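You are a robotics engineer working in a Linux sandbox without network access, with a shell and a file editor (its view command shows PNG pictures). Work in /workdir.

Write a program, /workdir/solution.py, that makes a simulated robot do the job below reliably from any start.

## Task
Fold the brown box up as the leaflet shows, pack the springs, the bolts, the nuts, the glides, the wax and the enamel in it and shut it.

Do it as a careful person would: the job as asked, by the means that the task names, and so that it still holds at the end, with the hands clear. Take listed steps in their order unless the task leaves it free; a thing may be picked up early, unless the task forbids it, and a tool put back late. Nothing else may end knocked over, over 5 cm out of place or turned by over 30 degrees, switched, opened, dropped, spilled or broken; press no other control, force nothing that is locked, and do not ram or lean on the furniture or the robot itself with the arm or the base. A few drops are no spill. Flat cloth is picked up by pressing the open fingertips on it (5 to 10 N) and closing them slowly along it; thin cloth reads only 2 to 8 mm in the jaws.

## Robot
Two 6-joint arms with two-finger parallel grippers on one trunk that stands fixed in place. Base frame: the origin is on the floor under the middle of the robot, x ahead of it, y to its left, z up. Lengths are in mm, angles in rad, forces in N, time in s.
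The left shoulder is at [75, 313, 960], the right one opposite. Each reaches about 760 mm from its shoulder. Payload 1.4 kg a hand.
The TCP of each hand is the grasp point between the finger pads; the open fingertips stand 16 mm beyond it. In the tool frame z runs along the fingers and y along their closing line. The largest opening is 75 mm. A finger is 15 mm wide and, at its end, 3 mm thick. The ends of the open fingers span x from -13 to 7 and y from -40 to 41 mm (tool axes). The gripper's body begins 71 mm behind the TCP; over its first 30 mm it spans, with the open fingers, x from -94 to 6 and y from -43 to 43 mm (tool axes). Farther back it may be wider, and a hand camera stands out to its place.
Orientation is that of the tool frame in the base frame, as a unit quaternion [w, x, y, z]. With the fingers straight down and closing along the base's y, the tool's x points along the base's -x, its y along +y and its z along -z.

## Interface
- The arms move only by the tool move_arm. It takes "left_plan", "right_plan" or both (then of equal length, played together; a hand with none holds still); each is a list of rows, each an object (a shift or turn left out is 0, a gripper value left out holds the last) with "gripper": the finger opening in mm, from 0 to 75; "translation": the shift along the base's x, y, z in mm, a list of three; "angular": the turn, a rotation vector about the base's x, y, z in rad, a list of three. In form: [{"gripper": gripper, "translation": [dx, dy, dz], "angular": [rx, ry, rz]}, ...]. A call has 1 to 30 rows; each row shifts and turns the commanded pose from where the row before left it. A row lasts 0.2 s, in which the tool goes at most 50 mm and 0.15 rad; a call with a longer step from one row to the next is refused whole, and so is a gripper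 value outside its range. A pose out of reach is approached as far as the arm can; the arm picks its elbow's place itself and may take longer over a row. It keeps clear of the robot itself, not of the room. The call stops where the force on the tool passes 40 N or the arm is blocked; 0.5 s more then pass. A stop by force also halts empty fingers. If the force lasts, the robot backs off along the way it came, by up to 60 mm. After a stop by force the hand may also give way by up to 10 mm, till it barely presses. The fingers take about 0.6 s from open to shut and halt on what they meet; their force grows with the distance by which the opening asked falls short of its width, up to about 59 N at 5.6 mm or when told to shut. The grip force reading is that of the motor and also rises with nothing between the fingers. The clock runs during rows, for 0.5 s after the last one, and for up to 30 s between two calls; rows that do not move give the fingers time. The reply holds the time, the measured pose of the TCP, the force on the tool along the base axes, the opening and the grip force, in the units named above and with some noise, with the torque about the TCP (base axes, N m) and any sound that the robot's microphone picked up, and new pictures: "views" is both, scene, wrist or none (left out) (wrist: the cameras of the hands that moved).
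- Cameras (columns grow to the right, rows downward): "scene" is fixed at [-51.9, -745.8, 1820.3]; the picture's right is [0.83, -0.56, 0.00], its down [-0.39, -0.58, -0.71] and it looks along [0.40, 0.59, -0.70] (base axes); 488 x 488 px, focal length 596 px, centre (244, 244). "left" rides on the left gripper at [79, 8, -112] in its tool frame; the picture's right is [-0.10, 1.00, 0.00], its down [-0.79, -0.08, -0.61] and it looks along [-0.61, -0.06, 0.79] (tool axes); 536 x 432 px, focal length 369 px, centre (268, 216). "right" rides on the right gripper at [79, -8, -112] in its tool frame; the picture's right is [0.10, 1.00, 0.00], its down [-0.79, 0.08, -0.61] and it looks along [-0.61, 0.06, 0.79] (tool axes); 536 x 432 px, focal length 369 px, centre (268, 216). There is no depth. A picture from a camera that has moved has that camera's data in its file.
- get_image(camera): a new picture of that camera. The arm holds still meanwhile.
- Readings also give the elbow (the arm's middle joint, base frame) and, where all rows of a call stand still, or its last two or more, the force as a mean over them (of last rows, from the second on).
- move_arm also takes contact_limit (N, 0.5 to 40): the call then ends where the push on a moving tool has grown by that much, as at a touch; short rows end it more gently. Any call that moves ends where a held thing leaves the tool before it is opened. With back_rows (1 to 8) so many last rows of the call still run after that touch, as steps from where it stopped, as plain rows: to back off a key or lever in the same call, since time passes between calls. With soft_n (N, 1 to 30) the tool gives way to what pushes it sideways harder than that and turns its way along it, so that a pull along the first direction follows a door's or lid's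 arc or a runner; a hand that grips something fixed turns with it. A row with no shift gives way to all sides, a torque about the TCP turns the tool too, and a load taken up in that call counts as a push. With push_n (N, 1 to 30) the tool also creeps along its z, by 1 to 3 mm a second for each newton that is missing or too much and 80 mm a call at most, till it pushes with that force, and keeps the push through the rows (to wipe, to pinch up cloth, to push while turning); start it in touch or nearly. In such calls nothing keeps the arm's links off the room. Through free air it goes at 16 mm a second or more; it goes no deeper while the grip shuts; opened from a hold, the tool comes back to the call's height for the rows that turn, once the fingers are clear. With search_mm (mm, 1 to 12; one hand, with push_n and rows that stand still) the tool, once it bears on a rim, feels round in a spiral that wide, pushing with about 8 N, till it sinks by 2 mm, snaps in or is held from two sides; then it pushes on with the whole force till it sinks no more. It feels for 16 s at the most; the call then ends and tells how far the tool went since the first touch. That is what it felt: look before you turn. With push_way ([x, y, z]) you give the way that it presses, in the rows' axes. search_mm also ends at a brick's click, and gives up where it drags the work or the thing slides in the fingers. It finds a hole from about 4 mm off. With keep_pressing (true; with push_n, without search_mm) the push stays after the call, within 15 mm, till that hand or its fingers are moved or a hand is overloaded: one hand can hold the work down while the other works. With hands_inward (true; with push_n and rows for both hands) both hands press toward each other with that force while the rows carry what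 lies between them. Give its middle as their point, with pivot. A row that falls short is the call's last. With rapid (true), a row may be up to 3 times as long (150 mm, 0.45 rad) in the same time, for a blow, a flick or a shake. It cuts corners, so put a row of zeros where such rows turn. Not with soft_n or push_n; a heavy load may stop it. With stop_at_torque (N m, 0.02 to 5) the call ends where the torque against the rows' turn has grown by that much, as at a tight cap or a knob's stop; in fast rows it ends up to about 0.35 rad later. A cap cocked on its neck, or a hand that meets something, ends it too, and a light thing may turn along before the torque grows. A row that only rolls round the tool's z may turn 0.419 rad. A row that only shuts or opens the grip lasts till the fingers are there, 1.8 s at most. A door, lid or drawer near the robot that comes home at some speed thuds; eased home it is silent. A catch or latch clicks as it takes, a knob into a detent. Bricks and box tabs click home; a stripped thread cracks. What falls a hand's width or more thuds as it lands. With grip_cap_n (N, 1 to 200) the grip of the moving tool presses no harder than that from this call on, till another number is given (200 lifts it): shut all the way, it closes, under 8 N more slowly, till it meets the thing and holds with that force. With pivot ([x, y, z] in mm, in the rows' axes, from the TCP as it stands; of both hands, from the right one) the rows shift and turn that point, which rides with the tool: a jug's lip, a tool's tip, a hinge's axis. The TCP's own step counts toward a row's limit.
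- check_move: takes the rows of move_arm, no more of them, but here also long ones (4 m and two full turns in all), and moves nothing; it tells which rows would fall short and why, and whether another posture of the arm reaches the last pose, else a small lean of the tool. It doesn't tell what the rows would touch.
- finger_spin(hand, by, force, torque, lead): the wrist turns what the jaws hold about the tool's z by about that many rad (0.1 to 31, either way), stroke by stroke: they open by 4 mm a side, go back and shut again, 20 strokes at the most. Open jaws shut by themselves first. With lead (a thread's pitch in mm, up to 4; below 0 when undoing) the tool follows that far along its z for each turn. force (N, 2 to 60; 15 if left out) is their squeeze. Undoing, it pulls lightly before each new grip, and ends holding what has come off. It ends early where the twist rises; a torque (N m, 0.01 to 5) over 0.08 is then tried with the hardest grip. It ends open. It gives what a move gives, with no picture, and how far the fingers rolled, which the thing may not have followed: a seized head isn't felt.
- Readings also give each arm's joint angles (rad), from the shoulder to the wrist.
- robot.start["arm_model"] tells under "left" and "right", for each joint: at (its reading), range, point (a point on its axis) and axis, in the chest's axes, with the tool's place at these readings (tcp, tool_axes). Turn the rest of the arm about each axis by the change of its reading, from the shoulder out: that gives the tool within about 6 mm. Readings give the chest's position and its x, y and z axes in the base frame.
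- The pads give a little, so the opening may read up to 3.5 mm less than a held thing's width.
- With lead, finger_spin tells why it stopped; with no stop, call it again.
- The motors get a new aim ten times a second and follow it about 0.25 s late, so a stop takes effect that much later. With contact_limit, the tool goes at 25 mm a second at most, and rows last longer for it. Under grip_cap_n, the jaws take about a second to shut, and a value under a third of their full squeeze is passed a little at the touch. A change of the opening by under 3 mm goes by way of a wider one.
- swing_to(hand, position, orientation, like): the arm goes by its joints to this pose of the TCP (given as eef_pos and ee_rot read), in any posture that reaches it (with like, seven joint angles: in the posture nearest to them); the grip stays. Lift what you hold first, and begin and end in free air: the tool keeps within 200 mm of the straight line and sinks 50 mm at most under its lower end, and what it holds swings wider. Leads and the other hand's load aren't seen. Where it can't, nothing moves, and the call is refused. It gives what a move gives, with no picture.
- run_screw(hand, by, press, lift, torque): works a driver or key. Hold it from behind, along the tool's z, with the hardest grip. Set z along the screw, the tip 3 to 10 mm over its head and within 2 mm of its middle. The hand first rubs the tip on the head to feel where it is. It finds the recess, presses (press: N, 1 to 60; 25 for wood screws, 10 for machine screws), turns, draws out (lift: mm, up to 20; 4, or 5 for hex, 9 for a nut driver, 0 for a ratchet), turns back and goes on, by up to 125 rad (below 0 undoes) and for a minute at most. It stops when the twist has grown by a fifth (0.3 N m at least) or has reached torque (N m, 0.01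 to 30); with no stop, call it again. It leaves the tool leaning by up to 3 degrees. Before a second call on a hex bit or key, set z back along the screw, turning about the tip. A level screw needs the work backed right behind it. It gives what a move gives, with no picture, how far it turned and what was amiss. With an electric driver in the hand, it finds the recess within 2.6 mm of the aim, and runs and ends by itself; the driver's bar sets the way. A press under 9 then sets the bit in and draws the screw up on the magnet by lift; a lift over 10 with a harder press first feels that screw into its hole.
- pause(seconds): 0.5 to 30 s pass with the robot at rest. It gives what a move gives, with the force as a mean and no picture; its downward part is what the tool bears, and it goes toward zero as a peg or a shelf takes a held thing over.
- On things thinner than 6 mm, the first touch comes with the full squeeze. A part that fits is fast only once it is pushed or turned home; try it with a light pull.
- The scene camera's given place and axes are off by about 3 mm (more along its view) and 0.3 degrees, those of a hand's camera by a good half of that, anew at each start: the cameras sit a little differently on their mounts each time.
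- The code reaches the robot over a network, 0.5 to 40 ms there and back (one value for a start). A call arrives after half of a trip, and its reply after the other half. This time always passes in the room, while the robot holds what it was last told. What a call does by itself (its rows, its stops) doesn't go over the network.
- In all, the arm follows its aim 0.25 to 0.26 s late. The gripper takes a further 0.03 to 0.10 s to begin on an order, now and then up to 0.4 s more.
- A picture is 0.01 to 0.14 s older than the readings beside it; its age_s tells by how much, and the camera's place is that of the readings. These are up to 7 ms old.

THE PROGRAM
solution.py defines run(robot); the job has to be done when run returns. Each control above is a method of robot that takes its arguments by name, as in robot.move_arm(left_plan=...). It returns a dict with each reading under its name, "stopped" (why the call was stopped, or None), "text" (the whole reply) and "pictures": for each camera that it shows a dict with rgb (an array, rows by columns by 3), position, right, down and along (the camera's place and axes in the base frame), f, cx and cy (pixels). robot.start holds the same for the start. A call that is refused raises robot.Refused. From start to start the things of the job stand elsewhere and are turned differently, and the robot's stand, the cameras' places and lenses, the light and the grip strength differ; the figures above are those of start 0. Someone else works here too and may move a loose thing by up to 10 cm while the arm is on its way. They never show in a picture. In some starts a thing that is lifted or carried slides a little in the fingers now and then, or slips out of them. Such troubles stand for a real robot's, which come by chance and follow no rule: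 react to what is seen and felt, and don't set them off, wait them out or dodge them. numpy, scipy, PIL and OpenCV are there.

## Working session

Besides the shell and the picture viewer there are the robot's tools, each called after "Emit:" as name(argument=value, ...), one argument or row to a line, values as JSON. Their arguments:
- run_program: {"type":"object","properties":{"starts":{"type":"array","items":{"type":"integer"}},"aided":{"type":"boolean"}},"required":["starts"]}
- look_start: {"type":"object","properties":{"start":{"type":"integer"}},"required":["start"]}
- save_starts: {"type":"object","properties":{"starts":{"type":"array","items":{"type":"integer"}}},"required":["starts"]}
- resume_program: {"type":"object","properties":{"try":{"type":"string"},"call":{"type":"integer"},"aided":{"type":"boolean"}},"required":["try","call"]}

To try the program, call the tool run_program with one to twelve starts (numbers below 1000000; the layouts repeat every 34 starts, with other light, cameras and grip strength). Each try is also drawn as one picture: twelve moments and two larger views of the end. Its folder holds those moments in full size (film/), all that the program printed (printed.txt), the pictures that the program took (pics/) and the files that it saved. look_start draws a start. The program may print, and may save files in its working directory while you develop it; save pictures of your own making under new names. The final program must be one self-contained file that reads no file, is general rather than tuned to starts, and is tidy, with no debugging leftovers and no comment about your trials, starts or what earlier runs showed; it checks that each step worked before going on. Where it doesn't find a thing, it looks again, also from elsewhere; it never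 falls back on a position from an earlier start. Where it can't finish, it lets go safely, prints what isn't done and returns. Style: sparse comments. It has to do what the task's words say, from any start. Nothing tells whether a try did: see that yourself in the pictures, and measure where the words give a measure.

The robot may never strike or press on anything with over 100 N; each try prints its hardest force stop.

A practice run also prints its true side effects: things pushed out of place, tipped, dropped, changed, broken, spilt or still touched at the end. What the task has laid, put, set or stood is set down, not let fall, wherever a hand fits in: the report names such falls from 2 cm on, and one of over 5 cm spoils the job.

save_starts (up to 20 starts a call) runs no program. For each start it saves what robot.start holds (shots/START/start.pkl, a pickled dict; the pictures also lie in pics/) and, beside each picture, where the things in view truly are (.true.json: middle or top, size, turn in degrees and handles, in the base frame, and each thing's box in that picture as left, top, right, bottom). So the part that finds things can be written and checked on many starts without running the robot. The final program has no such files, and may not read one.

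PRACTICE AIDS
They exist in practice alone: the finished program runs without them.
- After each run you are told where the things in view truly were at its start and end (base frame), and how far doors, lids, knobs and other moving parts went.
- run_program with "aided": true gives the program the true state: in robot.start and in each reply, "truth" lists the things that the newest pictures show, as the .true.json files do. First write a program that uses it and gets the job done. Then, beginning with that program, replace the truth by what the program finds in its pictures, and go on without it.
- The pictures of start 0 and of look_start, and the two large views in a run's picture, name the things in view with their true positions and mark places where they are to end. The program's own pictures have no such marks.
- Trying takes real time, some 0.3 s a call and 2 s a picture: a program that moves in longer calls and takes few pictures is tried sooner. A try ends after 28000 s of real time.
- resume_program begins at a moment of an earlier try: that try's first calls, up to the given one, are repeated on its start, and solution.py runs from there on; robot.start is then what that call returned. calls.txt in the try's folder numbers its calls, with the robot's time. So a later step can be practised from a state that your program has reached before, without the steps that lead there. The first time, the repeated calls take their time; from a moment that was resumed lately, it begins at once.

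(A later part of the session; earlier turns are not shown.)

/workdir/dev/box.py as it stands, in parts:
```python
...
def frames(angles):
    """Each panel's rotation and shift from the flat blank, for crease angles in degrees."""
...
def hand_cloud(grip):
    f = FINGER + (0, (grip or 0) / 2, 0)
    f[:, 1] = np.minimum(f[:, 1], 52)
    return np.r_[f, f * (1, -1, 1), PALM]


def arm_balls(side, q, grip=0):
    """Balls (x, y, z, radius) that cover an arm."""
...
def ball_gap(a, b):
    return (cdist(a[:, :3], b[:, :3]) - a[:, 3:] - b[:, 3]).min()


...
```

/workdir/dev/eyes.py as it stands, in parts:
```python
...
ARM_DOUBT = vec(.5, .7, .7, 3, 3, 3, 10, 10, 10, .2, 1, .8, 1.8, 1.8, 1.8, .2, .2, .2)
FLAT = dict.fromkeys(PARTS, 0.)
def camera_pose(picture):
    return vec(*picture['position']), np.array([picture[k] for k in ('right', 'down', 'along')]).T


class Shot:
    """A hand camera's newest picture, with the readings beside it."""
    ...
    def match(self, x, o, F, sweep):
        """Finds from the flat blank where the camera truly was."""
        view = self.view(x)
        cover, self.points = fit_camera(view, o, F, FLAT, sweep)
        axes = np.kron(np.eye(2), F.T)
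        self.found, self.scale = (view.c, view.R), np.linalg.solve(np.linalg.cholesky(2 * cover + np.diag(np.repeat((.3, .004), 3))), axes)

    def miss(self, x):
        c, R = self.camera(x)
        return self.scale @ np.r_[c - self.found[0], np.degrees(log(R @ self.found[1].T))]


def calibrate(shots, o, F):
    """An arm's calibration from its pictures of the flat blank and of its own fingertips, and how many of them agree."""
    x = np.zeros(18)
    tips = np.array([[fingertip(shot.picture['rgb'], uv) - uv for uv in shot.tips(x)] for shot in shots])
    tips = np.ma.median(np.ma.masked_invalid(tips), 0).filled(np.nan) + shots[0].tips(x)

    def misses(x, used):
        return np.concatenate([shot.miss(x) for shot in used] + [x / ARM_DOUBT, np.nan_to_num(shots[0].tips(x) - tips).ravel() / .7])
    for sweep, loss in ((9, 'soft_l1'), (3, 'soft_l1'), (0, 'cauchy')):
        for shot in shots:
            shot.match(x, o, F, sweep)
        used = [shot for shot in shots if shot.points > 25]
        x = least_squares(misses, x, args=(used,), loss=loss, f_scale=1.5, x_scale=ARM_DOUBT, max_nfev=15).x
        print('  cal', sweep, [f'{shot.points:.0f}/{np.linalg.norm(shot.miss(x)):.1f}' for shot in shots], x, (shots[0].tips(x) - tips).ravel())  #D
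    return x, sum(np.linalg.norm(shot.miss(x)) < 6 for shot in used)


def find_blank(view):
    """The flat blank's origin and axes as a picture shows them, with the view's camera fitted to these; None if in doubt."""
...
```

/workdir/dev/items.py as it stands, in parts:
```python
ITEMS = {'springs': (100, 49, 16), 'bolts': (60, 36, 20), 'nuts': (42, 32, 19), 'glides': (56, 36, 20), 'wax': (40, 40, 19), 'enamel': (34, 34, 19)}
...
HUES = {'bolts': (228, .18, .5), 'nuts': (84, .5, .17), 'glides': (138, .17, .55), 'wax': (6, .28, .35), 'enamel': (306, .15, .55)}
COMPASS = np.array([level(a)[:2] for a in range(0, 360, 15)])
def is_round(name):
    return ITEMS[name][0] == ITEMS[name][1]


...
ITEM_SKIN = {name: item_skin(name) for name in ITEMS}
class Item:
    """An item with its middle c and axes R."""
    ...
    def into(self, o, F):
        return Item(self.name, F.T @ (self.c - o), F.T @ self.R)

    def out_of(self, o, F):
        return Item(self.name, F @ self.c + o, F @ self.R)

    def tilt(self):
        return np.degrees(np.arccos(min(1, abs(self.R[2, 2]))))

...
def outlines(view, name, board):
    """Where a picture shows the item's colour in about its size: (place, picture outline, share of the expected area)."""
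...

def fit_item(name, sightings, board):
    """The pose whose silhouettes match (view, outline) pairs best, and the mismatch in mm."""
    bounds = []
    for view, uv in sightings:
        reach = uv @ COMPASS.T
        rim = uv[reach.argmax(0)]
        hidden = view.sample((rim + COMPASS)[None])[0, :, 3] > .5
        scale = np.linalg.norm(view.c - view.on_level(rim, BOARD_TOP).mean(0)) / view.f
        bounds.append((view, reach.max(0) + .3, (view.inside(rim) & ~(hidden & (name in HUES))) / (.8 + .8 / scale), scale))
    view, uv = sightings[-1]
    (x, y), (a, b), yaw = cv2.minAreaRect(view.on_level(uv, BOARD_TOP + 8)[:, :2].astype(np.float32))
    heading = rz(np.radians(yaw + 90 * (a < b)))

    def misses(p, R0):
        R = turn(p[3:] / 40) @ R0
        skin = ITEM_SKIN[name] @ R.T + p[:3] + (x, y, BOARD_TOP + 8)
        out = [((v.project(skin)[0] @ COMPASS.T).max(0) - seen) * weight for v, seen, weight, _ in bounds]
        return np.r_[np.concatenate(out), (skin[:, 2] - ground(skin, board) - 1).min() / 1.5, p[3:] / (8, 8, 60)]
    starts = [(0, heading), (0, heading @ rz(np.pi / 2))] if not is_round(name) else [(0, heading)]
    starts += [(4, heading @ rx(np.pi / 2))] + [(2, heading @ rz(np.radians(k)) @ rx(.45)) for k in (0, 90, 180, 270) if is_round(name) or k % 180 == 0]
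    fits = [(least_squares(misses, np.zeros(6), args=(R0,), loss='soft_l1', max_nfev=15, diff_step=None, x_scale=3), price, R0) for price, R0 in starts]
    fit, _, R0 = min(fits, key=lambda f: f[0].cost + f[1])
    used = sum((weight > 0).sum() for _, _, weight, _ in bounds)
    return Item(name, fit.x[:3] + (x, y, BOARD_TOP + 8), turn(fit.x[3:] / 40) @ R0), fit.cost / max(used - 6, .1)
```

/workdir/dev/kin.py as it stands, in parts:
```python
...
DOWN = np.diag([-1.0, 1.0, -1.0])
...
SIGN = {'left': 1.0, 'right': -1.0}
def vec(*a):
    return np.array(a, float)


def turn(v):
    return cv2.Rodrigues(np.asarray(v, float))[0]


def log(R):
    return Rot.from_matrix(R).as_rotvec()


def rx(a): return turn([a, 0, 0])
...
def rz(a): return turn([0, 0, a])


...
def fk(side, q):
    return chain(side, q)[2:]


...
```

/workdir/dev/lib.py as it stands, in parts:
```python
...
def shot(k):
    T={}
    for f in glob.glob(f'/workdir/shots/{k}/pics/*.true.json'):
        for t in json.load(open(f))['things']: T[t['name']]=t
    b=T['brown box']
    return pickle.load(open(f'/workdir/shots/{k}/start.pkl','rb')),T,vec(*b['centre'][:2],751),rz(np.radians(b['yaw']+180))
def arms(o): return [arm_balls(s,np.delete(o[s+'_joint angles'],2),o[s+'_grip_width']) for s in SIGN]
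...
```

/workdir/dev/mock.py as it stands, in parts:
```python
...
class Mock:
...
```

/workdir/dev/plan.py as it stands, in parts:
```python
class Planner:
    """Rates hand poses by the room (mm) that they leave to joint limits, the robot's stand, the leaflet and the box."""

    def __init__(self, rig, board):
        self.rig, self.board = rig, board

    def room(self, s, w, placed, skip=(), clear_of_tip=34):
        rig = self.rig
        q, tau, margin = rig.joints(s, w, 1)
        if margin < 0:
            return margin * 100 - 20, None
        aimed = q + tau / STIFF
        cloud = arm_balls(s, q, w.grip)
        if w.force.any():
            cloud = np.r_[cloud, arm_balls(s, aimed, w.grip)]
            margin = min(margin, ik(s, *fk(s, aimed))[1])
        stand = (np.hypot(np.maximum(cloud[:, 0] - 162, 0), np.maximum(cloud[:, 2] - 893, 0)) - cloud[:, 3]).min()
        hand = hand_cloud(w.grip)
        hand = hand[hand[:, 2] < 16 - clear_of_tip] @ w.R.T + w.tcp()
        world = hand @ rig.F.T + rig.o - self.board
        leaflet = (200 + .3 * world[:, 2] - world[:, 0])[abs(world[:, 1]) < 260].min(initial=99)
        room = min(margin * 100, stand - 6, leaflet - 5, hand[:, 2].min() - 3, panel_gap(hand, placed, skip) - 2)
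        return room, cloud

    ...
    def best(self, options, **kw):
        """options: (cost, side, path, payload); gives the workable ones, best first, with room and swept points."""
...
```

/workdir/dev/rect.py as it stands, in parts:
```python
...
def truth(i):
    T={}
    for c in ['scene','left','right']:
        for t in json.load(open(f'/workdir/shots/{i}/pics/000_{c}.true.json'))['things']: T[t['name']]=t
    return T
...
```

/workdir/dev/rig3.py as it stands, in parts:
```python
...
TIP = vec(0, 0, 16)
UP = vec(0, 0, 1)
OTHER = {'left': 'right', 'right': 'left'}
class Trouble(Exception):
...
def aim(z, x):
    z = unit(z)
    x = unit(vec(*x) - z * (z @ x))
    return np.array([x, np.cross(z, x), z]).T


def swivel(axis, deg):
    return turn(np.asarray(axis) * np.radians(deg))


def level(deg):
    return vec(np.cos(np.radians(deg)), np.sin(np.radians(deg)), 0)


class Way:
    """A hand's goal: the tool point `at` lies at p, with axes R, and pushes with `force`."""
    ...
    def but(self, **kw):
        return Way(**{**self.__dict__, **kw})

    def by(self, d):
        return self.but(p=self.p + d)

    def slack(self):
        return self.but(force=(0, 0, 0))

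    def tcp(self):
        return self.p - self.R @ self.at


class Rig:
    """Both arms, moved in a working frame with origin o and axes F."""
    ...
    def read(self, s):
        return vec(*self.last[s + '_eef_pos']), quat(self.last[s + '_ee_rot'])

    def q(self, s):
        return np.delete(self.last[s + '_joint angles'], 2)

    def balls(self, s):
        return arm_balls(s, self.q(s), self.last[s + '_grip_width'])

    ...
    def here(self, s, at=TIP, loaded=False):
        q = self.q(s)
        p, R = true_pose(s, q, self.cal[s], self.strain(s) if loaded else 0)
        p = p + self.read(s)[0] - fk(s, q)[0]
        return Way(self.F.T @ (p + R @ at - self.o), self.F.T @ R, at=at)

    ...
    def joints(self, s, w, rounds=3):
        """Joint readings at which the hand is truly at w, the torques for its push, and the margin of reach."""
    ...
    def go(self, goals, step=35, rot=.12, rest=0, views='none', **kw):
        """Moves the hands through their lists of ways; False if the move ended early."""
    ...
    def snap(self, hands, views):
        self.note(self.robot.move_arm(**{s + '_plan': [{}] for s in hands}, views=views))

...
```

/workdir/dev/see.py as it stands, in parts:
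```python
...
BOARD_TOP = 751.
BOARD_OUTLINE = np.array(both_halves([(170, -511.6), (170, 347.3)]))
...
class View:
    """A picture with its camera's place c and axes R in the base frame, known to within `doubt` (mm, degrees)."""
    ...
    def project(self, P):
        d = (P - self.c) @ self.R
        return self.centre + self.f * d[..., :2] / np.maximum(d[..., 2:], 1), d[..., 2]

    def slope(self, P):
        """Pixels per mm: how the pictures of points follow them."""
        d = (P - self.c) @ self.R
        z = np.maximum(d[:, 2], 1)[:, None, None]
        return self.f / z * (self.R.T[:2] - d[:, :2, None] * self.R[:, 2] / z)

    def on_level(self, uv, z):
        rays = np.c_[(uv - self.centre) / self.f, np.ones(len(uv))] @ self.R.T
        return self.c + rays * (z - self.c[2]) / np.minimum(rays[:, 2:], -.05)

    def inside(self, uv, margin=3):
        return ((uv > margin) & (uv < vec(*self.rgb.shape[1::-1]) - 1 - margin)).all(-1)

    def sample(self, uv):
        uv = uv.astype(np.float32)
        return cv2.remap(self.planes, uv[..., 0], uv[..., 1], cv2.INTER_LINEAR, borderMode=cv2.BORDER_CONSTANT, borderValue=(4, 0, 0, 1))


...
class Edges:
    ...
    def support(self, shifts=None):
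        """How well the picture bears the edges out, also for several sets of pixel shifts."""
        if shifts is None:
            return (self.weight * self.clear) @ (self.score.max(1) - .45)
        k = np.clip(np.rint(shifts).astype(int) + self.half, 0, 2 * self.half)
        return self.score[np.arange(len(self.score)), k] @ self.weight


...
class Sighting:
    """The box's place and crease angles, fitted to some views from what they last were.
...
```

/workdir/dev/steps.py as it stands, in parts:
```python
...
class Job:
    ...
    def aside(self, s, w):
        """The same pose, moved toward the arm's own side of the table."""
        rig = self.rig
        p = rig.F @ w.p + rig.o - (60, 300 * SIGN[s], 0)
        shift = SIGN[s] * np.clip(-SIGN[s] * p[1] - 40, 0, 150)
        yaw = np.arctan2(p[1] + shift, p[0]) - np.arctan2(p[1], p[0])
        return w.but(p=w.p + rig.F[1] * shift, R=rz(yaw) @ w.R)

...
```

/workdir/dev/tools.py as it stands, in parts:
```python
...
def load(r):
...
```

```bash
cd /workdir/dev; python3 - <<'E'
s=open('eyes.py').read()
s=s.replace('''    for sweep, loss in ((9, 'soft_l1'), (3, 'soft_l1'), (0, 'cauchy')):
        for shot in shots:
            shot.match(x, o, F, sweep)
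        used = [shot for shot in shots if shot.points > 25]
        x = least_squares(misses, x, args=(used,), loss=loss, f_scale=1.5, x_scale=ARM_DOUBT, max_nfev=15).x
        print('  cal', sweep, [f'{shot.points:.0f}/{np.linalg.norm(shot.miss(x)):.1f}' for shot in shots]''','''    for sweep, loss, used in ((9, 'soft_l1', shots[:6]), (1.5, 'soft_l1', shots), (0, 'cauchy', shots)):
        for shot in used:
            shot.match(x, o, F, sweep)
        used = [shot for shot in used if shot.points > 25]
        x = least_squares(misses, x, args=(used,), loss=loss, f_scale=1.5, x_scale=ARM_DOUBT, max_nfev=20, ftol=1e-3).x
        print('  cal', sweep, [f'{shot.points:.0f}/{np.linalg.norm(shot.miss(x)):.1f}' for shot in used]''')
open('eyes.py','w').write(s)

s=open('items.py').read()
i=s.index('def fit_item')
s=s[:i]+'''def at_rest(name, p, R0, floor):
    """An item at p (x, y, turn) in the board's frame, on a level floor or, with None, leaning on the board's rim; and how far that is from possible."""
    R = rz(p[2] / 40) @ R0
    skin = ITEM_SKIN[name] @ R.T
    beyond = np.r_[BOARD_OUTLINE.min(0) - p[:2], p[:2] - BOARD_OUTLINE.max(0)]
    out, d = COMPASS[(12, 18, 0, 6)[beyond.argmax()]], beyond.max()
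    extent, c = (skin[:, :2] @ out).max(), vec(*p[:2], (floor or 0) - skin[:, 2].min())
    if floor is not None:
        return c, R, max(0, extent - d - 2 if floor < 0 else d - 1)
    Q, rim = turn(vec(-out[1], out[0], 0) * np.arcsin(11 / max(d + extent, 14))), vec(*p[:2] - out * d, 0)
    return Q @ (c - rim) + rim, Q @ R, max(0, -d - 5, d - extent)


def fit_item(name, sightings, board, floors=(0, None, -11)):
    """The resting pose whose silhouettes match (view, outline) pairs best, and the mismatch."""
    o, F = board
    bounds = []
    for view, uv in sightings:
        reach = uv @ COMPASS.T
        rim = uv[reach.argmax(0)]
        clear = view.inside(rim) & (view.sample((rim + 2 * COMPASS)[None])[0, :, 3] < (.5 if name in HUES else 2))
        clear &= cv2.dilate(view.arms, np.ones((7, 7)))[rim[:, 1], rim[:, 0]] == 0
        scale = np.linalg.norm(view.c - view.on_level(rim, BOARD_TOP).mean(0)) / view.f
        bounds.append((view, reach.max(0) + .3, clear / (.8 + .8 / scale)))
    view, uv = sightings[-1]
    (x, y), (a, b), yaw = cv2.minAreaRect(((view.on_level(uv, BOARD_TOP + 8) - o) @ F)[:, :2].astype(np.float32))

    def pose(p, R0, floor):
        c, R, wrong = at_rest(name, p[:3] + (x, y, 0), R0, floor)
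        return Item(name, c + UP * p[3], turn((*p[4:] / 40, 0)) @ R).out_of(o, F), wrong

    def misses(p, R0, floor):
        item, wrong = pose(p, R0, floor)
        skin = item.skin()
        return np.concatenate([((v.project(skin)[0] @ COMPASS.T).max(0) - seen) * weight for v, seen, weight in bounds] + [p[2:] / (200, 1.2, 2, 2), [wrong / 1.5]])
    headings = [rz(np.radians(yaw + 90 * (a < b) + k)) for k in (0, 60, 120)]
    starts = [(0, R0) for R0 in headings[:1 if is_round(name) else 3]] + [(5, R0 @ rx(np.pi / 2)) for R0 in headings[:3 if is_round(name) else 1]]
    fits = [(least_squares(misses, np.zeros(6), args=(R0, floor), loss='soft_l1', max_nfev=12, x_scale=3, ftol=1e-2), price, R0, floor)
            for price, R0 in starts for floor in floors if at_rest(name, vec(x, y, 0), R0, floor)[2] < 20 and not (price and floor is None)]
    fit, _, R0, floor = min(fits, key=lambda f: f[0].cost + f[1])
    return pose(fit.x, R0, floor)[0], fit.cost / max(sum((weight > 0).sum() for _, _, weight in bounds) - 6, .1)


def find_item(name, views, board):
    """The item that most of the views agree on, or None."""
    seen = [(place, view, uv, abs(share - 1)) for view in views for place, uv, share in outlines(view, name, board)]
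    groups = [{id(view): (off, view, uv) for p, view, uv, off in sorted(seen, key=lambda a: -a[3]) if np.linalg.norm(p - place) < 25} for place, *_ in seen]
    tried = []
    for group in sorted(groups, key=lambda g: -sum(1 - off for off, _, _ in g.values())):
        sightings = [(view, uv) for _, view, uv in sorted(group.values(), key=lambda a: a[0])[3::-1]]
        if len(tried) < 4 and not any(uv is other for other in tried for _, uv in sightings):
            item, misfit = fit_item(name, sightings, board)
            print('   fit', name, len(group), item.c, f'tilt {item.tilt():.0f} misfit {misfit:.2f}')  #D
            if misfit < 1.2:
                return item
            tried.append(sightings[-1][1])
'''
open('items.py','w').write(s)

s=open('plan.py').read()
s=s.replace('''the robot's stand, the leaflet and the box."""

    def __init__(self, rig, board):
        self.rig, self.board = rig, board
''','''the robot's stand, the leaflet, the box and loose items."""

    def __init__(self, rig, board, items):
        self.rig, self.board, self.items = rig, board, [item.into(rig.o, rig.F) for item in items]
''')
s=s.replace('''        hand = hand_cloud(w.grip)
        hand = hand[hand[:, 2] < 16 - clear_of_tip] @ w.R.T + w.tcp()
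        world''','''        own = hand_cloud(w.grip)
        hand = own @ w.R.T + w.tcp()
        loose = min([item.gaps(hand).min() for item in self.items if np.linalg.norm(item.c - w.p) < 220], default=99)
        hand = hand[own[:, 2] < 16 - clear_of_tip]
        world''')
s=s.replace("leaflet - 5, hand[:, 2].min() - 3,","leaflet - 5, loose - 4, hand[:, 2].min() - 3,")
open('plan.py','w').write(s)
E
cat > bench.py <<'E'


# where each hand's camera looks at the flat blank (x, y), with the hand's roll and tilt
SURVEY = {'left': ((0, 110, 0, 0), (-30, 100, 80, 0), (20, 10, 45, 15), (-40, -20, 0, 30), (30, 130, -45, 10), (-10, 60, -90, 0), (0, 200, -60, 20), (-90, 280, 0, 0), (70, 290, 0, 0)),
          'right': ((0, -270, 0, 0), (-30, -250, -80, 0), (20, -120, -45, 15), (-40, -40, 0, 30), (30, -280, 45, 10), (-10, -170, 90, 0), (0, -370, 60, 20), (-90, -440, 0, 0), (70, -450, 0, 0))}


class Bench:
    """What is known of the box and the items, how the hands get about, and how they look."""

    def __init__(self, robot):
        self.rig = Rig(robot)
        self.rig.o = vec(0, 0, BOARD_TOP)
        self.board, self.scene = None, camera_pose(robot.start['pictures']['scene'])
        self.angle, self.latched = dict(FLAT), set()
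        self.loose, self.packed = {}, {}

    def planner(self, without=None):
        return Planner(self.rig, self.board[0], [item for name, item in self.loose.items() if item and name != without])

    def shape(self, **changes):
        return frames({**self.angle, **changes})

    def bearing(self, s, spot):
        away = self.rig.F.T @ (self.rig.F @ spot + self.rig.o - (60, 300 * SIGN[s], 0))
        return np.degrees(np.arctan2(away[1], away[0]))

    def rest_way(self, s, back=0):
        p = self.rig.F.T @ (vec(300 - back, (500 + back) * SIGN[s], 930 + back) - self.rig.o)
        return Way(p, self.rig.F.T @ DOWN)

    def parked(self, s):
        return np.linalg.norm(self.rig.here(s).p - self.rest_way(s).p) < 25

    def park(self, s):
        if not self.parked(s):
            self.travel(s, self.rest_way(s))

    def aside(self, s, w):
        """The same pose, moved toward the arm's own side of the table."""
        rig = self.rig
        p = rig.F @ w.p + rig.o - (60, 300 * SIGN[s], 0)
        shift = SIGN[s] * np.clip(-SIGN[s] * p[1] - 40, 0, 150)
        yaw = np.arctan2(p[1] + shift, p[0]) - np.arctan2(p[1], p[0])
        return w.but(p=w.p + rig.F[1] * shift, R=rz(yaw) @ w.R)

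    def travel(self, s, w, height=100, **kw):
        """Up, across (by the arm's own side if the other arm is in the way) and on to a pose above w."""
        rig = self.rig
        now = rig.here(s)
        start = now.by(UP * max(0, height - now.p[2]))
        end = w.slack().but(p=w.tcp() + w.R @ TIP, at=TIP)
        end = end.by(UP * max(0, height - end.p[2]))
        for a, b in ((start, end), (self.aside(s, start), self.aside(s, end))):
            q0, q1 = rig.joints(s, a)[0], rig.joints(s, b)[0]
            n = int(abs(q1 - q0).max() / .25) + 1
            ways = [start, a]
            for k in range(1, n):
                p, R = fk(s, q0 + (q1 - q0) * k / n)
                p = rig.F.T @ (p + R @ TIP - rig.o)
                ways.append(Way((*p[:2], a.p[2] + (b.p[2] - a.p[2]) * k / n), rig.F.T @ R, w.grip))
            ways += [b, end]
            gaps = [ball_gap(arm_balls(s, rig.joints(s, v, 1)[0]), rig.balls(OTHER[s])) for v in ways]
            if min(gaps) > min(gaps[0], gaps[-1], 60) - 2:
                break
        return rig.go({s: [v for v, u in zip(ways, ways[1:] + [None]) if v is not u]}, **kw)

    def scene_view(self):
        return View(self.rig.last['pictures']['scene'], *self.scene, (1, .05), [self.rig.balls(s) for s in SIGN])

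    def look_at(self, s, spot, roll=0, tilt=0, distance=270):
        """Takes a hand's camera to where it sees a spot, as near to the given roll and tilt as it can, for a picture."""
        bearing, placed = self.bearing(s, spot), self.shape()
        options = []
        for lean in (-20, 0, 10, 20, 30, 40):
            for more in (0, -30, 30, -60, 60, -90, 90):
                R = swivel(np.cross(level(bearing), UP), lean) @ aim(-UP, level(bearing + 180 + roll + more))
                w = Way(spot, R, 75, at=(79 - .36 * distance, 0, .93 * distance - 112))
                w = Way(w.tcp() + R @ TIP, R, 75)
                w = w.by(UP * max(0, 100 - w.p[2]))
                options.append((abs(lean - tilt) / 8 + abs(more) / 20, s, [(w, placed)], w))
        for *_, w in self.planner().best(options)[:1]:
            self.park(OTHER[s])
            if self.travel(s, w, rest=4, views='wrist'):
                return Shot(self.rig, s)

    def survey(self):
        """Finds the blank, calibrates the cameras and the arms on it, and finds the items."""
        rig, found = self.rig, None
        for back in (0, 60, 120):
            for s in SIGN:
                self.travel(s, self.rest_way(s, back).but(grip=75))
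            rig.snap(SIGN, 'scene')
            views = [self.scene_view()]
            found = find_blank(views[0])
            if found:
                break
        else:
            raise Trouble('the blank is not to be seen')
        self.board = rig.o, rig.F = found
        self.scene = views[0].c, views[0].R
        for s in SIGN:
            for shift in (0, 25, -25):
                shots = [self.look_at(s, vec(x + shift, y - abs(shift) * SIGN[s], 0), roll, tilt) for x, y, roll, tilt in SURVEY[s]]
                shots = [shot for shot in shots if shot]
                x, agree = calibrate(shots, *found)
                if agree >= 6:
                    break
            else:
                raise Trouble(f'the {s} camera does not make out the blank')
            rig.cal[s] = x
            views += [shot.view(x) for shot in shots[-4:]]
            self.park(s)
        self.loose = {name: find_item(name, views, self.board) for name in ITEMS}

    def look(self, s, loose={}):
        """Updates the box's place and crease angles from the cameras, trusting that of hand s most."""
        rig = self.rig
        hands = [s] + [OTHER[s]] * (not self.parked(OTHER[s]))
        rig.snap(hands, 'both')
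        views = [Shot(rig, hand, hand != s).view(rig.cal[hand], (.4, .12) if hand == s else (1.5, .4)) for hand in hands] + [self.scene_view()]
        free = [name for name, deg in self.angle.items() if abs(deg) > 5 and name not in self.latched]
        for stray in (7, 20):
            seen = Sighting(views, rig.o, rig.F, self.angle, loose, free, stray)
            if seen.points > 40:
                rig.o, rig.F, self.angle = seen.o, seen.F, seen.angle
                report(self, seen, loose)  #D
                return
        raise Trouble('the box is not to be made out')
E
cat > debug.py <<'E'


TN = {'near': 'right side', 'far': 'left side', 'front': 'front wall', 'top': 'wall top', 'inner': 'inner wall', 'back': 'back wall', 'lid': 'lid', 'flap': 'lid flap',
      'near wing': 'right lid wing', 'far wing': 'left lid wing', **{f'{a} {e} ear': f'{b} {e} ear' for a, b in (('near', 'right'), ('far', 'left')) for e in ('front', 'back')}}
DEV = {'o': None, 'was': {}}


def true_box(job):
    b = job.rig.robot.truth.get('brown box')
    return b and (vec(*b['centre'][:2], 751), rz(np.radians(b['yaw'] + 180)))


def report(job, seen, loose):
    r = job.rig.robot
    if not r.truth:
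        print(r.n, f'look {seen.points:.0f}', job.rig.o[:2], {k: f'{seen.angle[k]:.0f} s{seen.support[k]:.0f}' for k in loose})
        return
    O, F = true_box(job)
    T = {k: r.truth[n]['now'] for k, n in TN.items() if n in r.truth}
    moved, err = O - DEV['O'], (job.rig.o - job.board[0]) - (O - DEV['O'])
    print(r.n, f'look {seen.points:.0f} moved', moved[:2], 'err', err[:2], f'{np.degrees(log(job.rig.F @ job.board[1].T @ DEV["F"] @ F.T)[2]):.1f} tilt {r.truth["brown box"]["tilt"]}',
          {k: f'{seen.angle[k]:.0f}/{T.get(k)} s{seen.support[k]:.0f}' for k in loose},
          'OFF', {k: f'{seen.angle[k]:.0f}/{v}' for k, v in T.items() if k not in loose and abs(seen.angle[k] - v) > 4},
          'NEW', {k: v for k, v in T.items() if k not in loose and abs(v - DEV['was'].get(k, 0)) > 3})
    DEV['was'].update({k: v for k, v in T.items() if k in loose or abs(v - DEV['was'].get(k, 0)) > 3})


def report_item(job, name, item, label=''):
    r = job.rig.robot
    t = r.truth.get(name)
    if item is None or not t or 'O' not in DEV:
        print(r.n, label, name, item and item.c, t and t['centre'])
        return
    own = item.into(*job.board)
    c = DEV['F'].T @ (vec(*t['centre']) - DEV['O'])
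    yaw = (np.degrees(np.arctan2(own.R[1, 0], own.R[0, 0]) + log(DEV['F'])[2]) - t['yaw'] + 90) % 180 - 90
    print(r.n, label, name, 'true', c, 'err', own.c - c, f'yaw {yaw * (not is_round(name)):.0f} tilt {item.tilt():.0f}/{t["tilt"]}')


def begin(job):
    if job.rig.robot.truth:
        DEV['O'], DEV['F'] = true_box(job)
E
cat > main.py <<'E'


def run(robot):
    job = Bench(robot)
    begin(job)
    job.survey()
    for name, item in job.loose.items():
        report_item(job, name, item)
    job.look('right')
    for name, item in job.loose.items():
        if item:
            s = 'left' if item.into(*job.board).c[1] > -100 else 'right'
            shot = job.look_at(s, item.into(job.rig.o, job.rig.F).c, distance=220)
            if shot:
                report_item(job, name, find_item(name, [shot.view(job.rig.cal[s])], job.board), 'close')
E
cat > b.sh <<'E'
#!/bin/bash
cd /workdir/dev; python3 mkstate.py "$@"; ./build.sh kin.py state.py rig3.py box.py see.py items.py eyes.py plan.py bench.py debug.py main.py harness.py
E
./b.sh
cat > d3.py <<'E'
exec(open('mock.py').read())
k=int(sys.argv[1])
S=pickle.load(open(f'/workdir/shots/{k}/start.pkl','rb'))
r=Mock(S);rep=r.reply
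r.reply=lambda:{**rep(),'pictures':S['pictures']}
calibrate=lambda shots,o,F:(np.zeros(18),9)
find_item=lambda *a:None
job=Bench(r);t=time.time()
la=Bench.look_at
def look_at(self,s,spot,*a,**kw):
    sh=la(self,s,spot,*a,**kw);w=self.rig.here(s);print(s,spot,a,'tip',w.p,'z',w.R[:,2]*57,'x',w.R[:,0],np.degrees(self.rig.q(s)),round(r.t));return sh
Bench.look_at=look_at
job.survey();print(r.n,r.t,time.time()-t)
E
python3 d3.py 0; python3 d3.py 7 | grep -v "^left\|^right"; python3 d3.py 9 | grep -v "^left\|^right"
```

```text
  blank [481.1 144.9 751. ] 0.5012980195194064 107.48949499748701 [10.7  0.7 -6.2]
left [  0. 110.   0.] (0, 0) tip [-19.5 112.2 122.5] z [ -0.5   0.5 -57. ] x [-1.   0.1  0. ] [ 6.3 42.  66.4 71.  90.4  0.5] 7
left [-30. 100.   0.] (80, 0) tip [-34.   82.1 124.1] z [  0.5  -0.5 -57. ] x [-0.3 -1.   0. ] [ 4.3 29.8 86.  62.6 89.5 76.9] 11
left [20. 10.  0.] (45, 15) tip [-14.1   7.3 118.2] z [  9.8  -3.3 -56.1] x [-0.9 -0.4 -0.1] [15.9 34.3 79.8 54.1 89.5 42.1] 14
left [-40. -20.   0.] (0, 30) tip [-108.4   13.3  101.1] z [ 26.4 -12.  -49.1] x [-0.8  0.4 -0.5] [ 24.8   2.8 130.6  14.7  90.4  -0.5] 17
left [ 30. 130.   0.] (-45, 10) tip [ -4.3 147.2 118.3] z [  9.4  -0.3 -56.2] x [-0.6  0.8 -0.1] [  5.5  31.2  84.6  53.3  90.8 -43.1] 20
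left [-10.  60.   0.] (-90, 0) tip [ -7.2  75.8 121.9] z [ -0.6  -0.2 -57. ] x [ 0.2  1.  -0. ] [ 16.7  35.5  77.3  66.6  89.7 -87. ] 24
left [  0. 200.   0.] (-60, 20) tip [-51.2 212.7 113.8] z [ 19.9   2.4 -53.4] x [-0.6  0.8 -0.2] [ -2.4  11.7 115.9  30.6  91.8 -55.8] 28
left [-90. 280.   0.] (0, 0) tip [-108.   272.4  122.8] z [ -0.3  -0.6 -57. ] x [-0.9 -0.4  0. ] [-20.8  25.5  92.8  61.2  89.6   0.6] 32
left [ 70. 290.   0.] (0, 0) tip [ 30.2 280.  117. ] z [  8.9   2.8 -56.2] x [-1.  -0.2 -0.2] [-15.4  47.2  57.6  64.4  90.4  -0.5] 34
right [   0. -270.    0.] (0, 0) tip [ -33.8 -283.5  117.2] z [  9.7   3.5 -56.1] x [-0.9 -0.4 -0.2] [22.6 34.5 79.2 54.5 90.4  0.6] 41
right [ -30. -250.    0.] (-80, 0) tip [ -42.6 -233.5  122.5] z [ -0.6   0.2 -57. ] x [-0.6  0.8  0. ] [23.2 40.9 68.3 70.1 89.5 77.3] 45
right [  20. -120.    0.] (-45, 15) tip [ -31.7 -138.9  112.9] z [ 16.   12.1 -53.4] x [-1.   0.2 -0.2] [34.2 39.1 74.6 44.2 88.7 42.3] 48
right [-40. -40.   0.] (0, 30) tip [-92.1 -95.2 101.7] z [ 20.3  20.7 -49.1] x [-0.6 -0.6 -0.5] [46.8 29.8 94.3 23.8 90.4 -0.5] 52
right [  30. -280.    0.] (45, 10) tip [   1.7 -306.   118.1] z [  8.9   2.8 -56.2] x [-0.4 -0.9 -0.1] [ 22.2  38.7  72.6  57.9  90.8 -43.3] 55
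right [ -10. -170.    0.] (90, 0) tip [ -20.7 -197.1  121.8] z [  7.8   5.3 -56.2] x [ 0.6 -0.8 -0. ] [ 37.1  37.2  75.3  56.5  90.5 -87.3] 59
right [   0. -370.    0.] (60, 20) tip [ -46.1 -395.6  113.8] z [ 19.8   2.9 -53.4] x [-0.3 -0.9 -0.2] [ 13.7  13.5 113.5  31.1  91.8 -55.9] 62
right [ -90. -440.    0.] (0, 0) tip [-109.5 -439.1  122.9] z [ -0.5   0.4 -57. ] x [-1.  0.  0.] [ 0.6 22.1 97.8 59.7 89.6  0.6] 66
right [  70. -450.    0.] (0, 0) tip [  29.  -452.   117.1] z [  9.4  -0.6 -56.2] x [-1.   0.  -0.2] [-0.7 43.7 63.7 61.7 90.4 -0.5] 69
23 71.5 4.695264577865601
  blank [354.2  42.8 751. ] 0.276549829741822 152.81140302670303 [-5.4  4.   0.8]
23 73.5 3.0818097591400146
  blank [508.5  42.9 751. ] 0.42577592582896984 161.4873285754178 [ 6.3 -5.6 -2.8]
23 73.5 3.189047336578369
```

Emit:
run_program(
  starts=[0,2,3,5,7,9,12,13,14,16,17,18],
  aided=true,
)

```text
start 0: the program ran to its end; ended at 131 s after 31 calls; force stops 0; side effects: none; picture: runs/052_start0/film.png
truly, at the start (base frame, mm): brown box middle [489.0, 143.0, 752.0], turned -180.0 degrees; springs middle [640.0, 504.0, 757.0], turned -135.0 degrees; brown box inside top [489.0, 142.0, 754.0], turned -180.0 degrees; bolts middle [509.0, 406.0, 761.0], turned -152.0 degrees; nuts middle [353.0, 497.0, 759.0], turned -113.0 degrees; glides middle [635.0, -345.0, 761.0], turned -88.0 degrees; wax middle [580.0, -361.0, 760.0], turned 8.0 degrees; enamel middle [682.0, -265.0, 757.0], turned -92.0 degrees; brown box right front ear middle [361.0, 265.0, 752.0], turned to -0.0 degrees (shut 90.0, open 0.0); brown box inner wall middle [488.0, 326.0, 752.0], turned to 0.0 degrees (shut 90.0, open 0.0); brown box lid flap middle [491.0, -211.0, 752.0], turned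 to 0.0 degrees (shut 90.0, open 0.0); brown box wall top middle [488.0, 297.0, 752.0], turned to 0.0 degrees (shut 90.0, open 0.0); brown box right lid wing middle [373.0, -102.0, 752.0], turned to 0.0 degrees (shut 90.0, open 0.0); brown box front wall middle [489.0, 267.0, 752.0], turned to -0.0 degrees (shut 90.0, open 0.0); brown box right side middle [361.0, 143.0, 752.0], turned to 0.0 degrees (shut 90.0, open 0.0)
truly, at the end (base frame, mm): brown box middle [489.0, 143.0, 752.0], turned -180.0 degrees; springs middle [640.0, 504.0, 757.0], turned -135.0 degrees; brown box inside top [489.0, 142.0, 754.0], turned -180.0 degrees; bolts middle [509.0, 406.0, 761.0], turned -152.0 degrees; nuts middle [353.0, 497.0, 759.0], turned -113.0 degrees; glides middle [635.0, -345.0, 761.0], turned -88.0 degrees; wax middle [580.0, -361.0, 760.0], turned 8.0 degrees; enamel middle [682.0, -265.0, 757.0], turned -92.0 degrees; brown box lid flap middle [491.0, -211.0, 752.0], turned to 0.0 degrees (shut 90.0, open 0.0); brown box left lid wing middle [608.0, -101.0, 752.0], turned to 0.0 degrees (shut 90.0, open 0.0); brown box lid middle [490.0, -98.0, 752.0], turned to 0.0 degrees (shut 90.0, open 0.0); brown box right front ear middle [361.0, 265.0, 752.0], turned to -0.0 degrees (shut 90.0, open 0.0); brown box inner wall middle [488.0, 326.0, 752.0], turned to 0.0 degrees (shut 90.0, open 0.0); brown box right lid wing middle [373.0, -102.0, 752.0], turned to 0.0 degrees (shut 90.0, open 0.0); brown box wall top middle [488.0, 297.0, 752.0], turned to 0.0 degrees (shut 90.0, open 0.0); brown box back wall middle [490.0, 20.0, 752.0], turned to -0.0 degrees (shut 90.0, open 0.0)
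truly, parts that move: brown box right front ear turns from 90 (shut) to 0 (open) degrees: -0 at the start, -0 to -0 on the way, -0 at the end; brown box inner wall turns from 90 (shut) to 0 (open) degrees: 0 at the start, 0 to 0 on the way, 0 at the end; brown box lid flap turns from 90 (shut) to 0 (open) degrees: 0 at the start, 0 to 0 on the way, 0 at the end; brown box wall top turns from 90 (shut) to 0 (open) degrees: 0 at the start, 0 to 0 on the way, 0 at the end; brown box right lid wing turns from 90 (shut) to 0 (open) degrees: 0 at the start, 0 to 0 on the way, 0 at the end; brown box front wall turns from 90 (shut) to 0 (open) degrees: -0 at the start, -0 to -0 on the way, -0 at the end; brown box right side turns from 90 (shut) to 0 (open) degrees: 0 at the start, 0 to 0 on the way, 0 at the end; brown box left front ear turns from 90 (shut) to 0 (open) degrees: -0 at the start, -0 to -0 on the way, -0 at the end
]
  cal 0 ['159/4.2', '178/3.0', '164/2.5', '218/1.1', '175/0.6', '186/4.4', '176/4.2', '94/2.9', '66/4.3'] [ -0.   -0.4  -0.1  -2.8   0.5  -1.1 -17.   -2.4  -0.1   0.   -0.7   0.1  -0.6   0.1   1.1  -0.2  -0.3   0. ] [ 0.1 -0.  -0.   0.1]
  cal 9 ['147/3.7', '123/1.9', '148/1.4', '219/2.6', '172/1.5', '175/2.6'] [-0.1 -0.1 -0.3  2.4 -2.2 -0.   5.3 -2.2 -4.3 -0.1 -1.  -0.4 -2.4  0.2  0.5 -0.  -0.1 -0.1] [-0.1  0.1 -0.2 -0.1]
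  cal 1.5 ['145/3.2', '122/1.7', '145/1.7', '218/3.4', '165/1.1', '167/3.1', '153/1.7', '56/2.6', '72/2.2'] [-0.1 -0.2 -0.1  2.2 -2.2 -0.1  5.6 -2.  -3.8 -0.1 -0.9 -0.4 -2.4  0.1  0.4 -0.1 -0.1 -0.1] [-0.1  0.2 -0.3 -0. ]
  cal 0 ['145/3.3', '122/1.5', '145/1.7', '218/3.9', '165/0.9', '168/3.1', '154/1.6', '56/2.8', '72/2.3'] [-0.1 -0.1 -0.   2.1 -2.2  0.   6.  -2.9 -3.3 -0.1 -1.  -0.3 -2.5  0.1  0.4 -0.1 -0.1 -0.1] [ 0.   0.2 -0.2 -0.1]
   fit springs 1 [634.8 513.1 756.1] tilt 16 misfit 0.21
   fit bolts 4 [501.  407.9 760.8] tilt 9 misfit 0.61
   fit nuts 2 [343.8 498.3 757.3] tilt 29 misfit 0.30
   fit glides 1 [ 631.  -345.3  760.8] tilt 2 misfit 0.24
   fit wax 2 [ 575.5 -362.1  760.3] tilt 3 misfit 0.37
   fit enamel 3 [ 674.7 -264.4  757.9] tilt 86 misfit 0.18
23  springs true [151. 361.   6.] err [ 5.6  5.7 -0.9] yaw 3 tilt 16/10
23  bolts true [ 20. 263.  10.] err [ 1.9 -0.4 -0.2] yaw -5 tilt 9/0
23  nuts true [-136.  354.    8.] err [ 1.4  0.3 -1.7] yaw 0 tilt 29/23
23  glides true [ 146. -488.   10.] err [-0.4 -3.6 -0.2] yaw 2 tilt 2/0
23  wax true [  91. -504.    9.] err [-1.  -4.   0.3] yaw -0 tilt 3/0
23  enamel true [ 193. -408.    6.] err [-3.  -3.1  0.9] yaw 0 tilt 86/85
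24 look 97 moved [0. 0.] err [1.2 0.4] -0.1 tilt 0 {} OFF {} NEW {}
   fit springs 1 [631.3 507.6 756.4] tilt 12 misfit 0.33
25 close springs true [151. 361.   6.] err [ 2.1  0.3 -0.6] yaw -2 tilt 12/10
   fit bolts 1 [502.3 408.3 759.5] tilt 4 misfit 0.20
26 close bolts true [ 20. 263.  10.] err [ 3.2 -0.  -1.5] yaw -1 tilt 4/0
   fit nuts 1 [344.7 499.7 757.4] tilt 23 misfit 0.16
27 close nuts true [-136.  354.    8.] err [ 2.4  1.7 -1.6] yaw 2 tilt 23/23
   fit glides 1 [ 630.4 -342.5  760.1] tilt 6 misfit 0.24
29 close glides true [ 146. -488.   10.] err [-0.9 -0.8 -0.9] yaw 2 tilt 6/0
   fit wax 1 [ 575.6 -360.9  760.2] tilt 2 misfit 0.30
30 close wax true [  91. -504.    9.] err [-0.9 -2.8  0.2] yaw -0 tilt 2/0
   fit enamel 1 [ 683.4 -262.   749.5] tilt 1 misfit 0.14
31 close enamel true [ 193. -408.    6.] err [ 5.7 -0.8 -7.5] yaw 0 tilt 1/85

start 2: the program ran to its end; ended at 127 s after 29 calls; force stops 0; side effects: none; picture: runs/052_start2/film.png
truly, at the start (base frame, mm): brown box middle [460.0, 152.0, 752.0], turned -180.0 degrees; springs middle [426.0, 497.0, 759.0], turned 17.0 degrees; brown box inside top [460.0, 150.0, 754.0], turned -180.0 degrees; bolts middle [605.0, 515.0, 758.0], turned -128.0 degrees; nuts middle [294.0, 379.0, 760.0], turned 12.0 degrees; glides middle [295.0, -319.0, 761.0], turned -150.0 degrees; wax middle [558.0, -403.0, 749.0], turned -175.0 degrees; enamel middle [394.0, -347.0, 760.0], turned 178.0 degrees; brown box lid flap middle [460.0, -203.0, 752.0], turned to 0.0 degrees (shut 90.0, open 0.0); brown box right front ear middle [332.0, 274.0, 752.0], turned to -0.0 degrees (shut 90.0, open 0.0); brown box inner wall middle [460.0, 334.0, 752.0], turned to 0.0 degrees (shut 90.0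, open 0.0); brown box right lid wing middle [342.0, -93.0, 752.0], turned to 0.0 degrees (shut 90.0, open 0.0); brown box wall top middle [460.0, 305.0, 752.0], turned to -0.0 degrees (shut 90.0, open 0.0); brown box front wall middle [460.0, 275.0, 752.0], turned to -0.0 degrees (shut 90.0, open 0.0); brown box lid middle [460.0, -89.0, 752.0], turned to 0.0 degrees (shut 90.0, open 0.0); brown box right side middle [332.0, 152.0, 752.0], turned to 0.0 degrees (shut 90.0, open 0.0)
truly, at the end (base frame, mm): brown box middle [460.0, 152.0, 752.0], turned -180.0 degrees; springs middle [426.0, 497.0, 759.0], turned 17.0 degrees; brown box inside top [460.0, 150.0, 754.0], turned -180.0 degrees; bolts middle [605.0, 515.0, 758.0], turned -128.0 degrees; nuts middle [294.0, 379.0, 760.0], turned 12.0 degrees; glides middle [295.0, -319.0, 761.0], turned -150.0 degrees; wax middle [558.0, -403.0, 749.0], turned -175.0 degrees; enamel middle [394.0, -347.0, 760.0], turned 178.0 degrees; brown box lid flap middle [460.0, -203.0, 752.0], turned to 0.0 degrees (shut 90.0, open 0.0); brown box right lid wing middle [342.0, -93.0, 752.0], turned to 0.0 degrees (shut 90.0, open 0.0); brown box lid middle [460.0, -89.0, 752.0], turned to 0.0 degrees (shut 90.0, open 0.0); brown box right front ear middle [332.0, 274.0, 752.0], turned to -0.0 degrees (shut 90.0, open 0.0); brown box inner wall middle [460.0, 334.0, 752.0], turned to 0.0 degrees (shut 90.0, open 0.0); brown box wall top middle [460.0, 305.0, 752.0], turned to -0.0 degrees (shut 90.0, open 0.0); brown box left lid wing middle [578.0, -93.0, 752.0], turned to 0.0 degrees (shut 90.0, open 0.0); brown box front wall middle [460.0, 275.0, 752.0], turned to -0.0 degrees (shut 90.0, open 0.0)
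truly, parts that move: brown box lid flap turns from 90 (shut) to 0 (open) degrees: 0 at the start, 0 to 0 on the way, 0 at the end; brown box right front ear turns from 90 (shut) to 0 (open) degrees: -0 at the start, -0 to -0 on the way, -0 at the end; brown box inner wall turns from 90 (shut) to 0 (open) degrees: 0 at the start, 0 to 0 on the way, 0 at the end; brown box right lid wing turns from 90 (shut) to 0 (open) degrees: 0 at the start, 0 to 0 on the way, 0 at the end; brown box wall top turns from 90 (shut) to 0 (open) degrees: -0 at the start, -0 to -0 on the way, -0 at the end; brown box front wall turns from 90 (shut) to 0 (open) degrees: -0 at the start, -0 to -0 on the way, -0 at the end; brown box lid turns from 90 (shut) to 0 (open) degrees: 0 at the start, 0 to 0 on the way, 0 at the end; brown box right side turns from 90 (shut) to 0 (open) degrees: 0 at the start, 0 to 0 on the way, 0 at the end
14003059811786095 164.9712941392121 [7.5 6.2 1.5]
  cal 9 ['135/3.2', '153/2.2', '171/2.9', '208/1.4', '155/0.9', '121/18.1'] [-0.3 -0.5  0.1  1.8 -2.9  0.  14.8  6.   0.1  0.  -0.2  0.9  1.8 -0.2  0.6 -0.2 -0.1 -0.1] [-1.6 -0.1  0.2 -0.6]
  cal 1.5 ['139/2.9', '158/3.4', '173/2.7', '212/1.7', '159/0.8', '188/3.1', '185/2.4', '102/2.3', '69/4.3'] [-0.2 -0.5 -0.3  2.2 -2.8  0.4 15.3  8.8 -2.6  0.2 -0.4  0.6  2.  -0.   0.2 -0.1 -0.  -0.1] [-0.8  0.1  0.4 -0.3]
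  cal 0 ['139/2.9', '159/3.7', '173/2.8', '212/1.6', '159/0.8', '190/3.2', '184/2.4', '103/2.4', '68/5.2'] [-0.2 -0.5 -0.3  2.2 -2.8  0.5 15.6  9.4 -2.5  0.1 -0.4  0.6  2.  -0.   0.3 -0.1 -0.1 -0.1] [-0.8  0.2  0.5 -0.3]
  cal 9 ['137/3.0', '128/2.1', '144/1.5', '219/2.0', '161/1.7', '166/2.2'] [-0.  -0.2 -0.4  3.4 -1.   0.9 20.8  3.3 -3.2 -0.1 -0.5 -0.1  1.1  0.9 -0.8 -0.   0.1 -0.1] [-0.2  0.2  0.3 -0.3]
  cal 1.5 ['137/2.7', '129/2.0', '145/1.7', '218/2.3', '167/1.6', '169/2.6', '154/1.3', '66/2.2', '91/1.9'] [-0.  -0.4 -0.2  3.4 -0.9  0.9 21.3  3.3 -3.2 -0.2 -0.4 -0.   1.2  0.9 -0.9 -0.1  0.2 -0.1] [-0.1  0.3  0.2 -0.2]
  cal 0 ['137/2.8', '129/1.9', '145/1.5', '218/2.7', '166/1.6', '169/2.6', '154/1.2', '66/1.9', '91/2.0'] [-0.  -0.4 -0.1  3.3 -1.   0.9 21.6  3.  -2.9 -0.2 -0.4 -0.   1.2  0.9 -0.9 -0.   0.2 -0.1] [-0.1  0.3  0.2 -0.2]
   fit bolts 2 [608.5 521.7 757.6] tilt 17 misfit 0.24
   fit glides 1 [ 298.1 -314.   763.6] tilt 28 misfit 0.43
   fit wax 2 [ 564.  -397.5  749. ] tilt 1 misfit 0.07
   fit enamel 2 [ 399.9 -342.3  760.4] tilt 5 misfit 0.28
23  springs None [426.0, 497.0, 759.0]
23  bolts true [145. 363.   7.] err [ 0.5  0.4 -0.4] yaw -2 tilt 17/13
23  nuts None [294.0, 379.0, 760.0]
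23  glides true [-165. -471.   10.] err [-1.9 -0.6  2.6] yaw 7 tilt 28/0
23  wax true [  98. -555.   -2.] err [ 0.8 -0.6  0. ] yaw -0 tilt 1/0
23  enamel true [ -66. -499.    9.] err [ 0.8 -1.1  0.4] yaw 0 tilt 5/0
24 look 117 moved [0. 0.] err [0.9 0.3] -0.0 tilt 0 {} OFF {} NEW {}
   fit bolts 1 [609.2 519.5 757.4] tilt 17 misfit 0.14
25 close bolts true [145. 363.   7.] err [ 1.2 -1.8 -0.6] yaw -4 tilt 17/13
   fit glides 1 [ 300.7 -313.6  759.8] tilt 1 misfit 0.30
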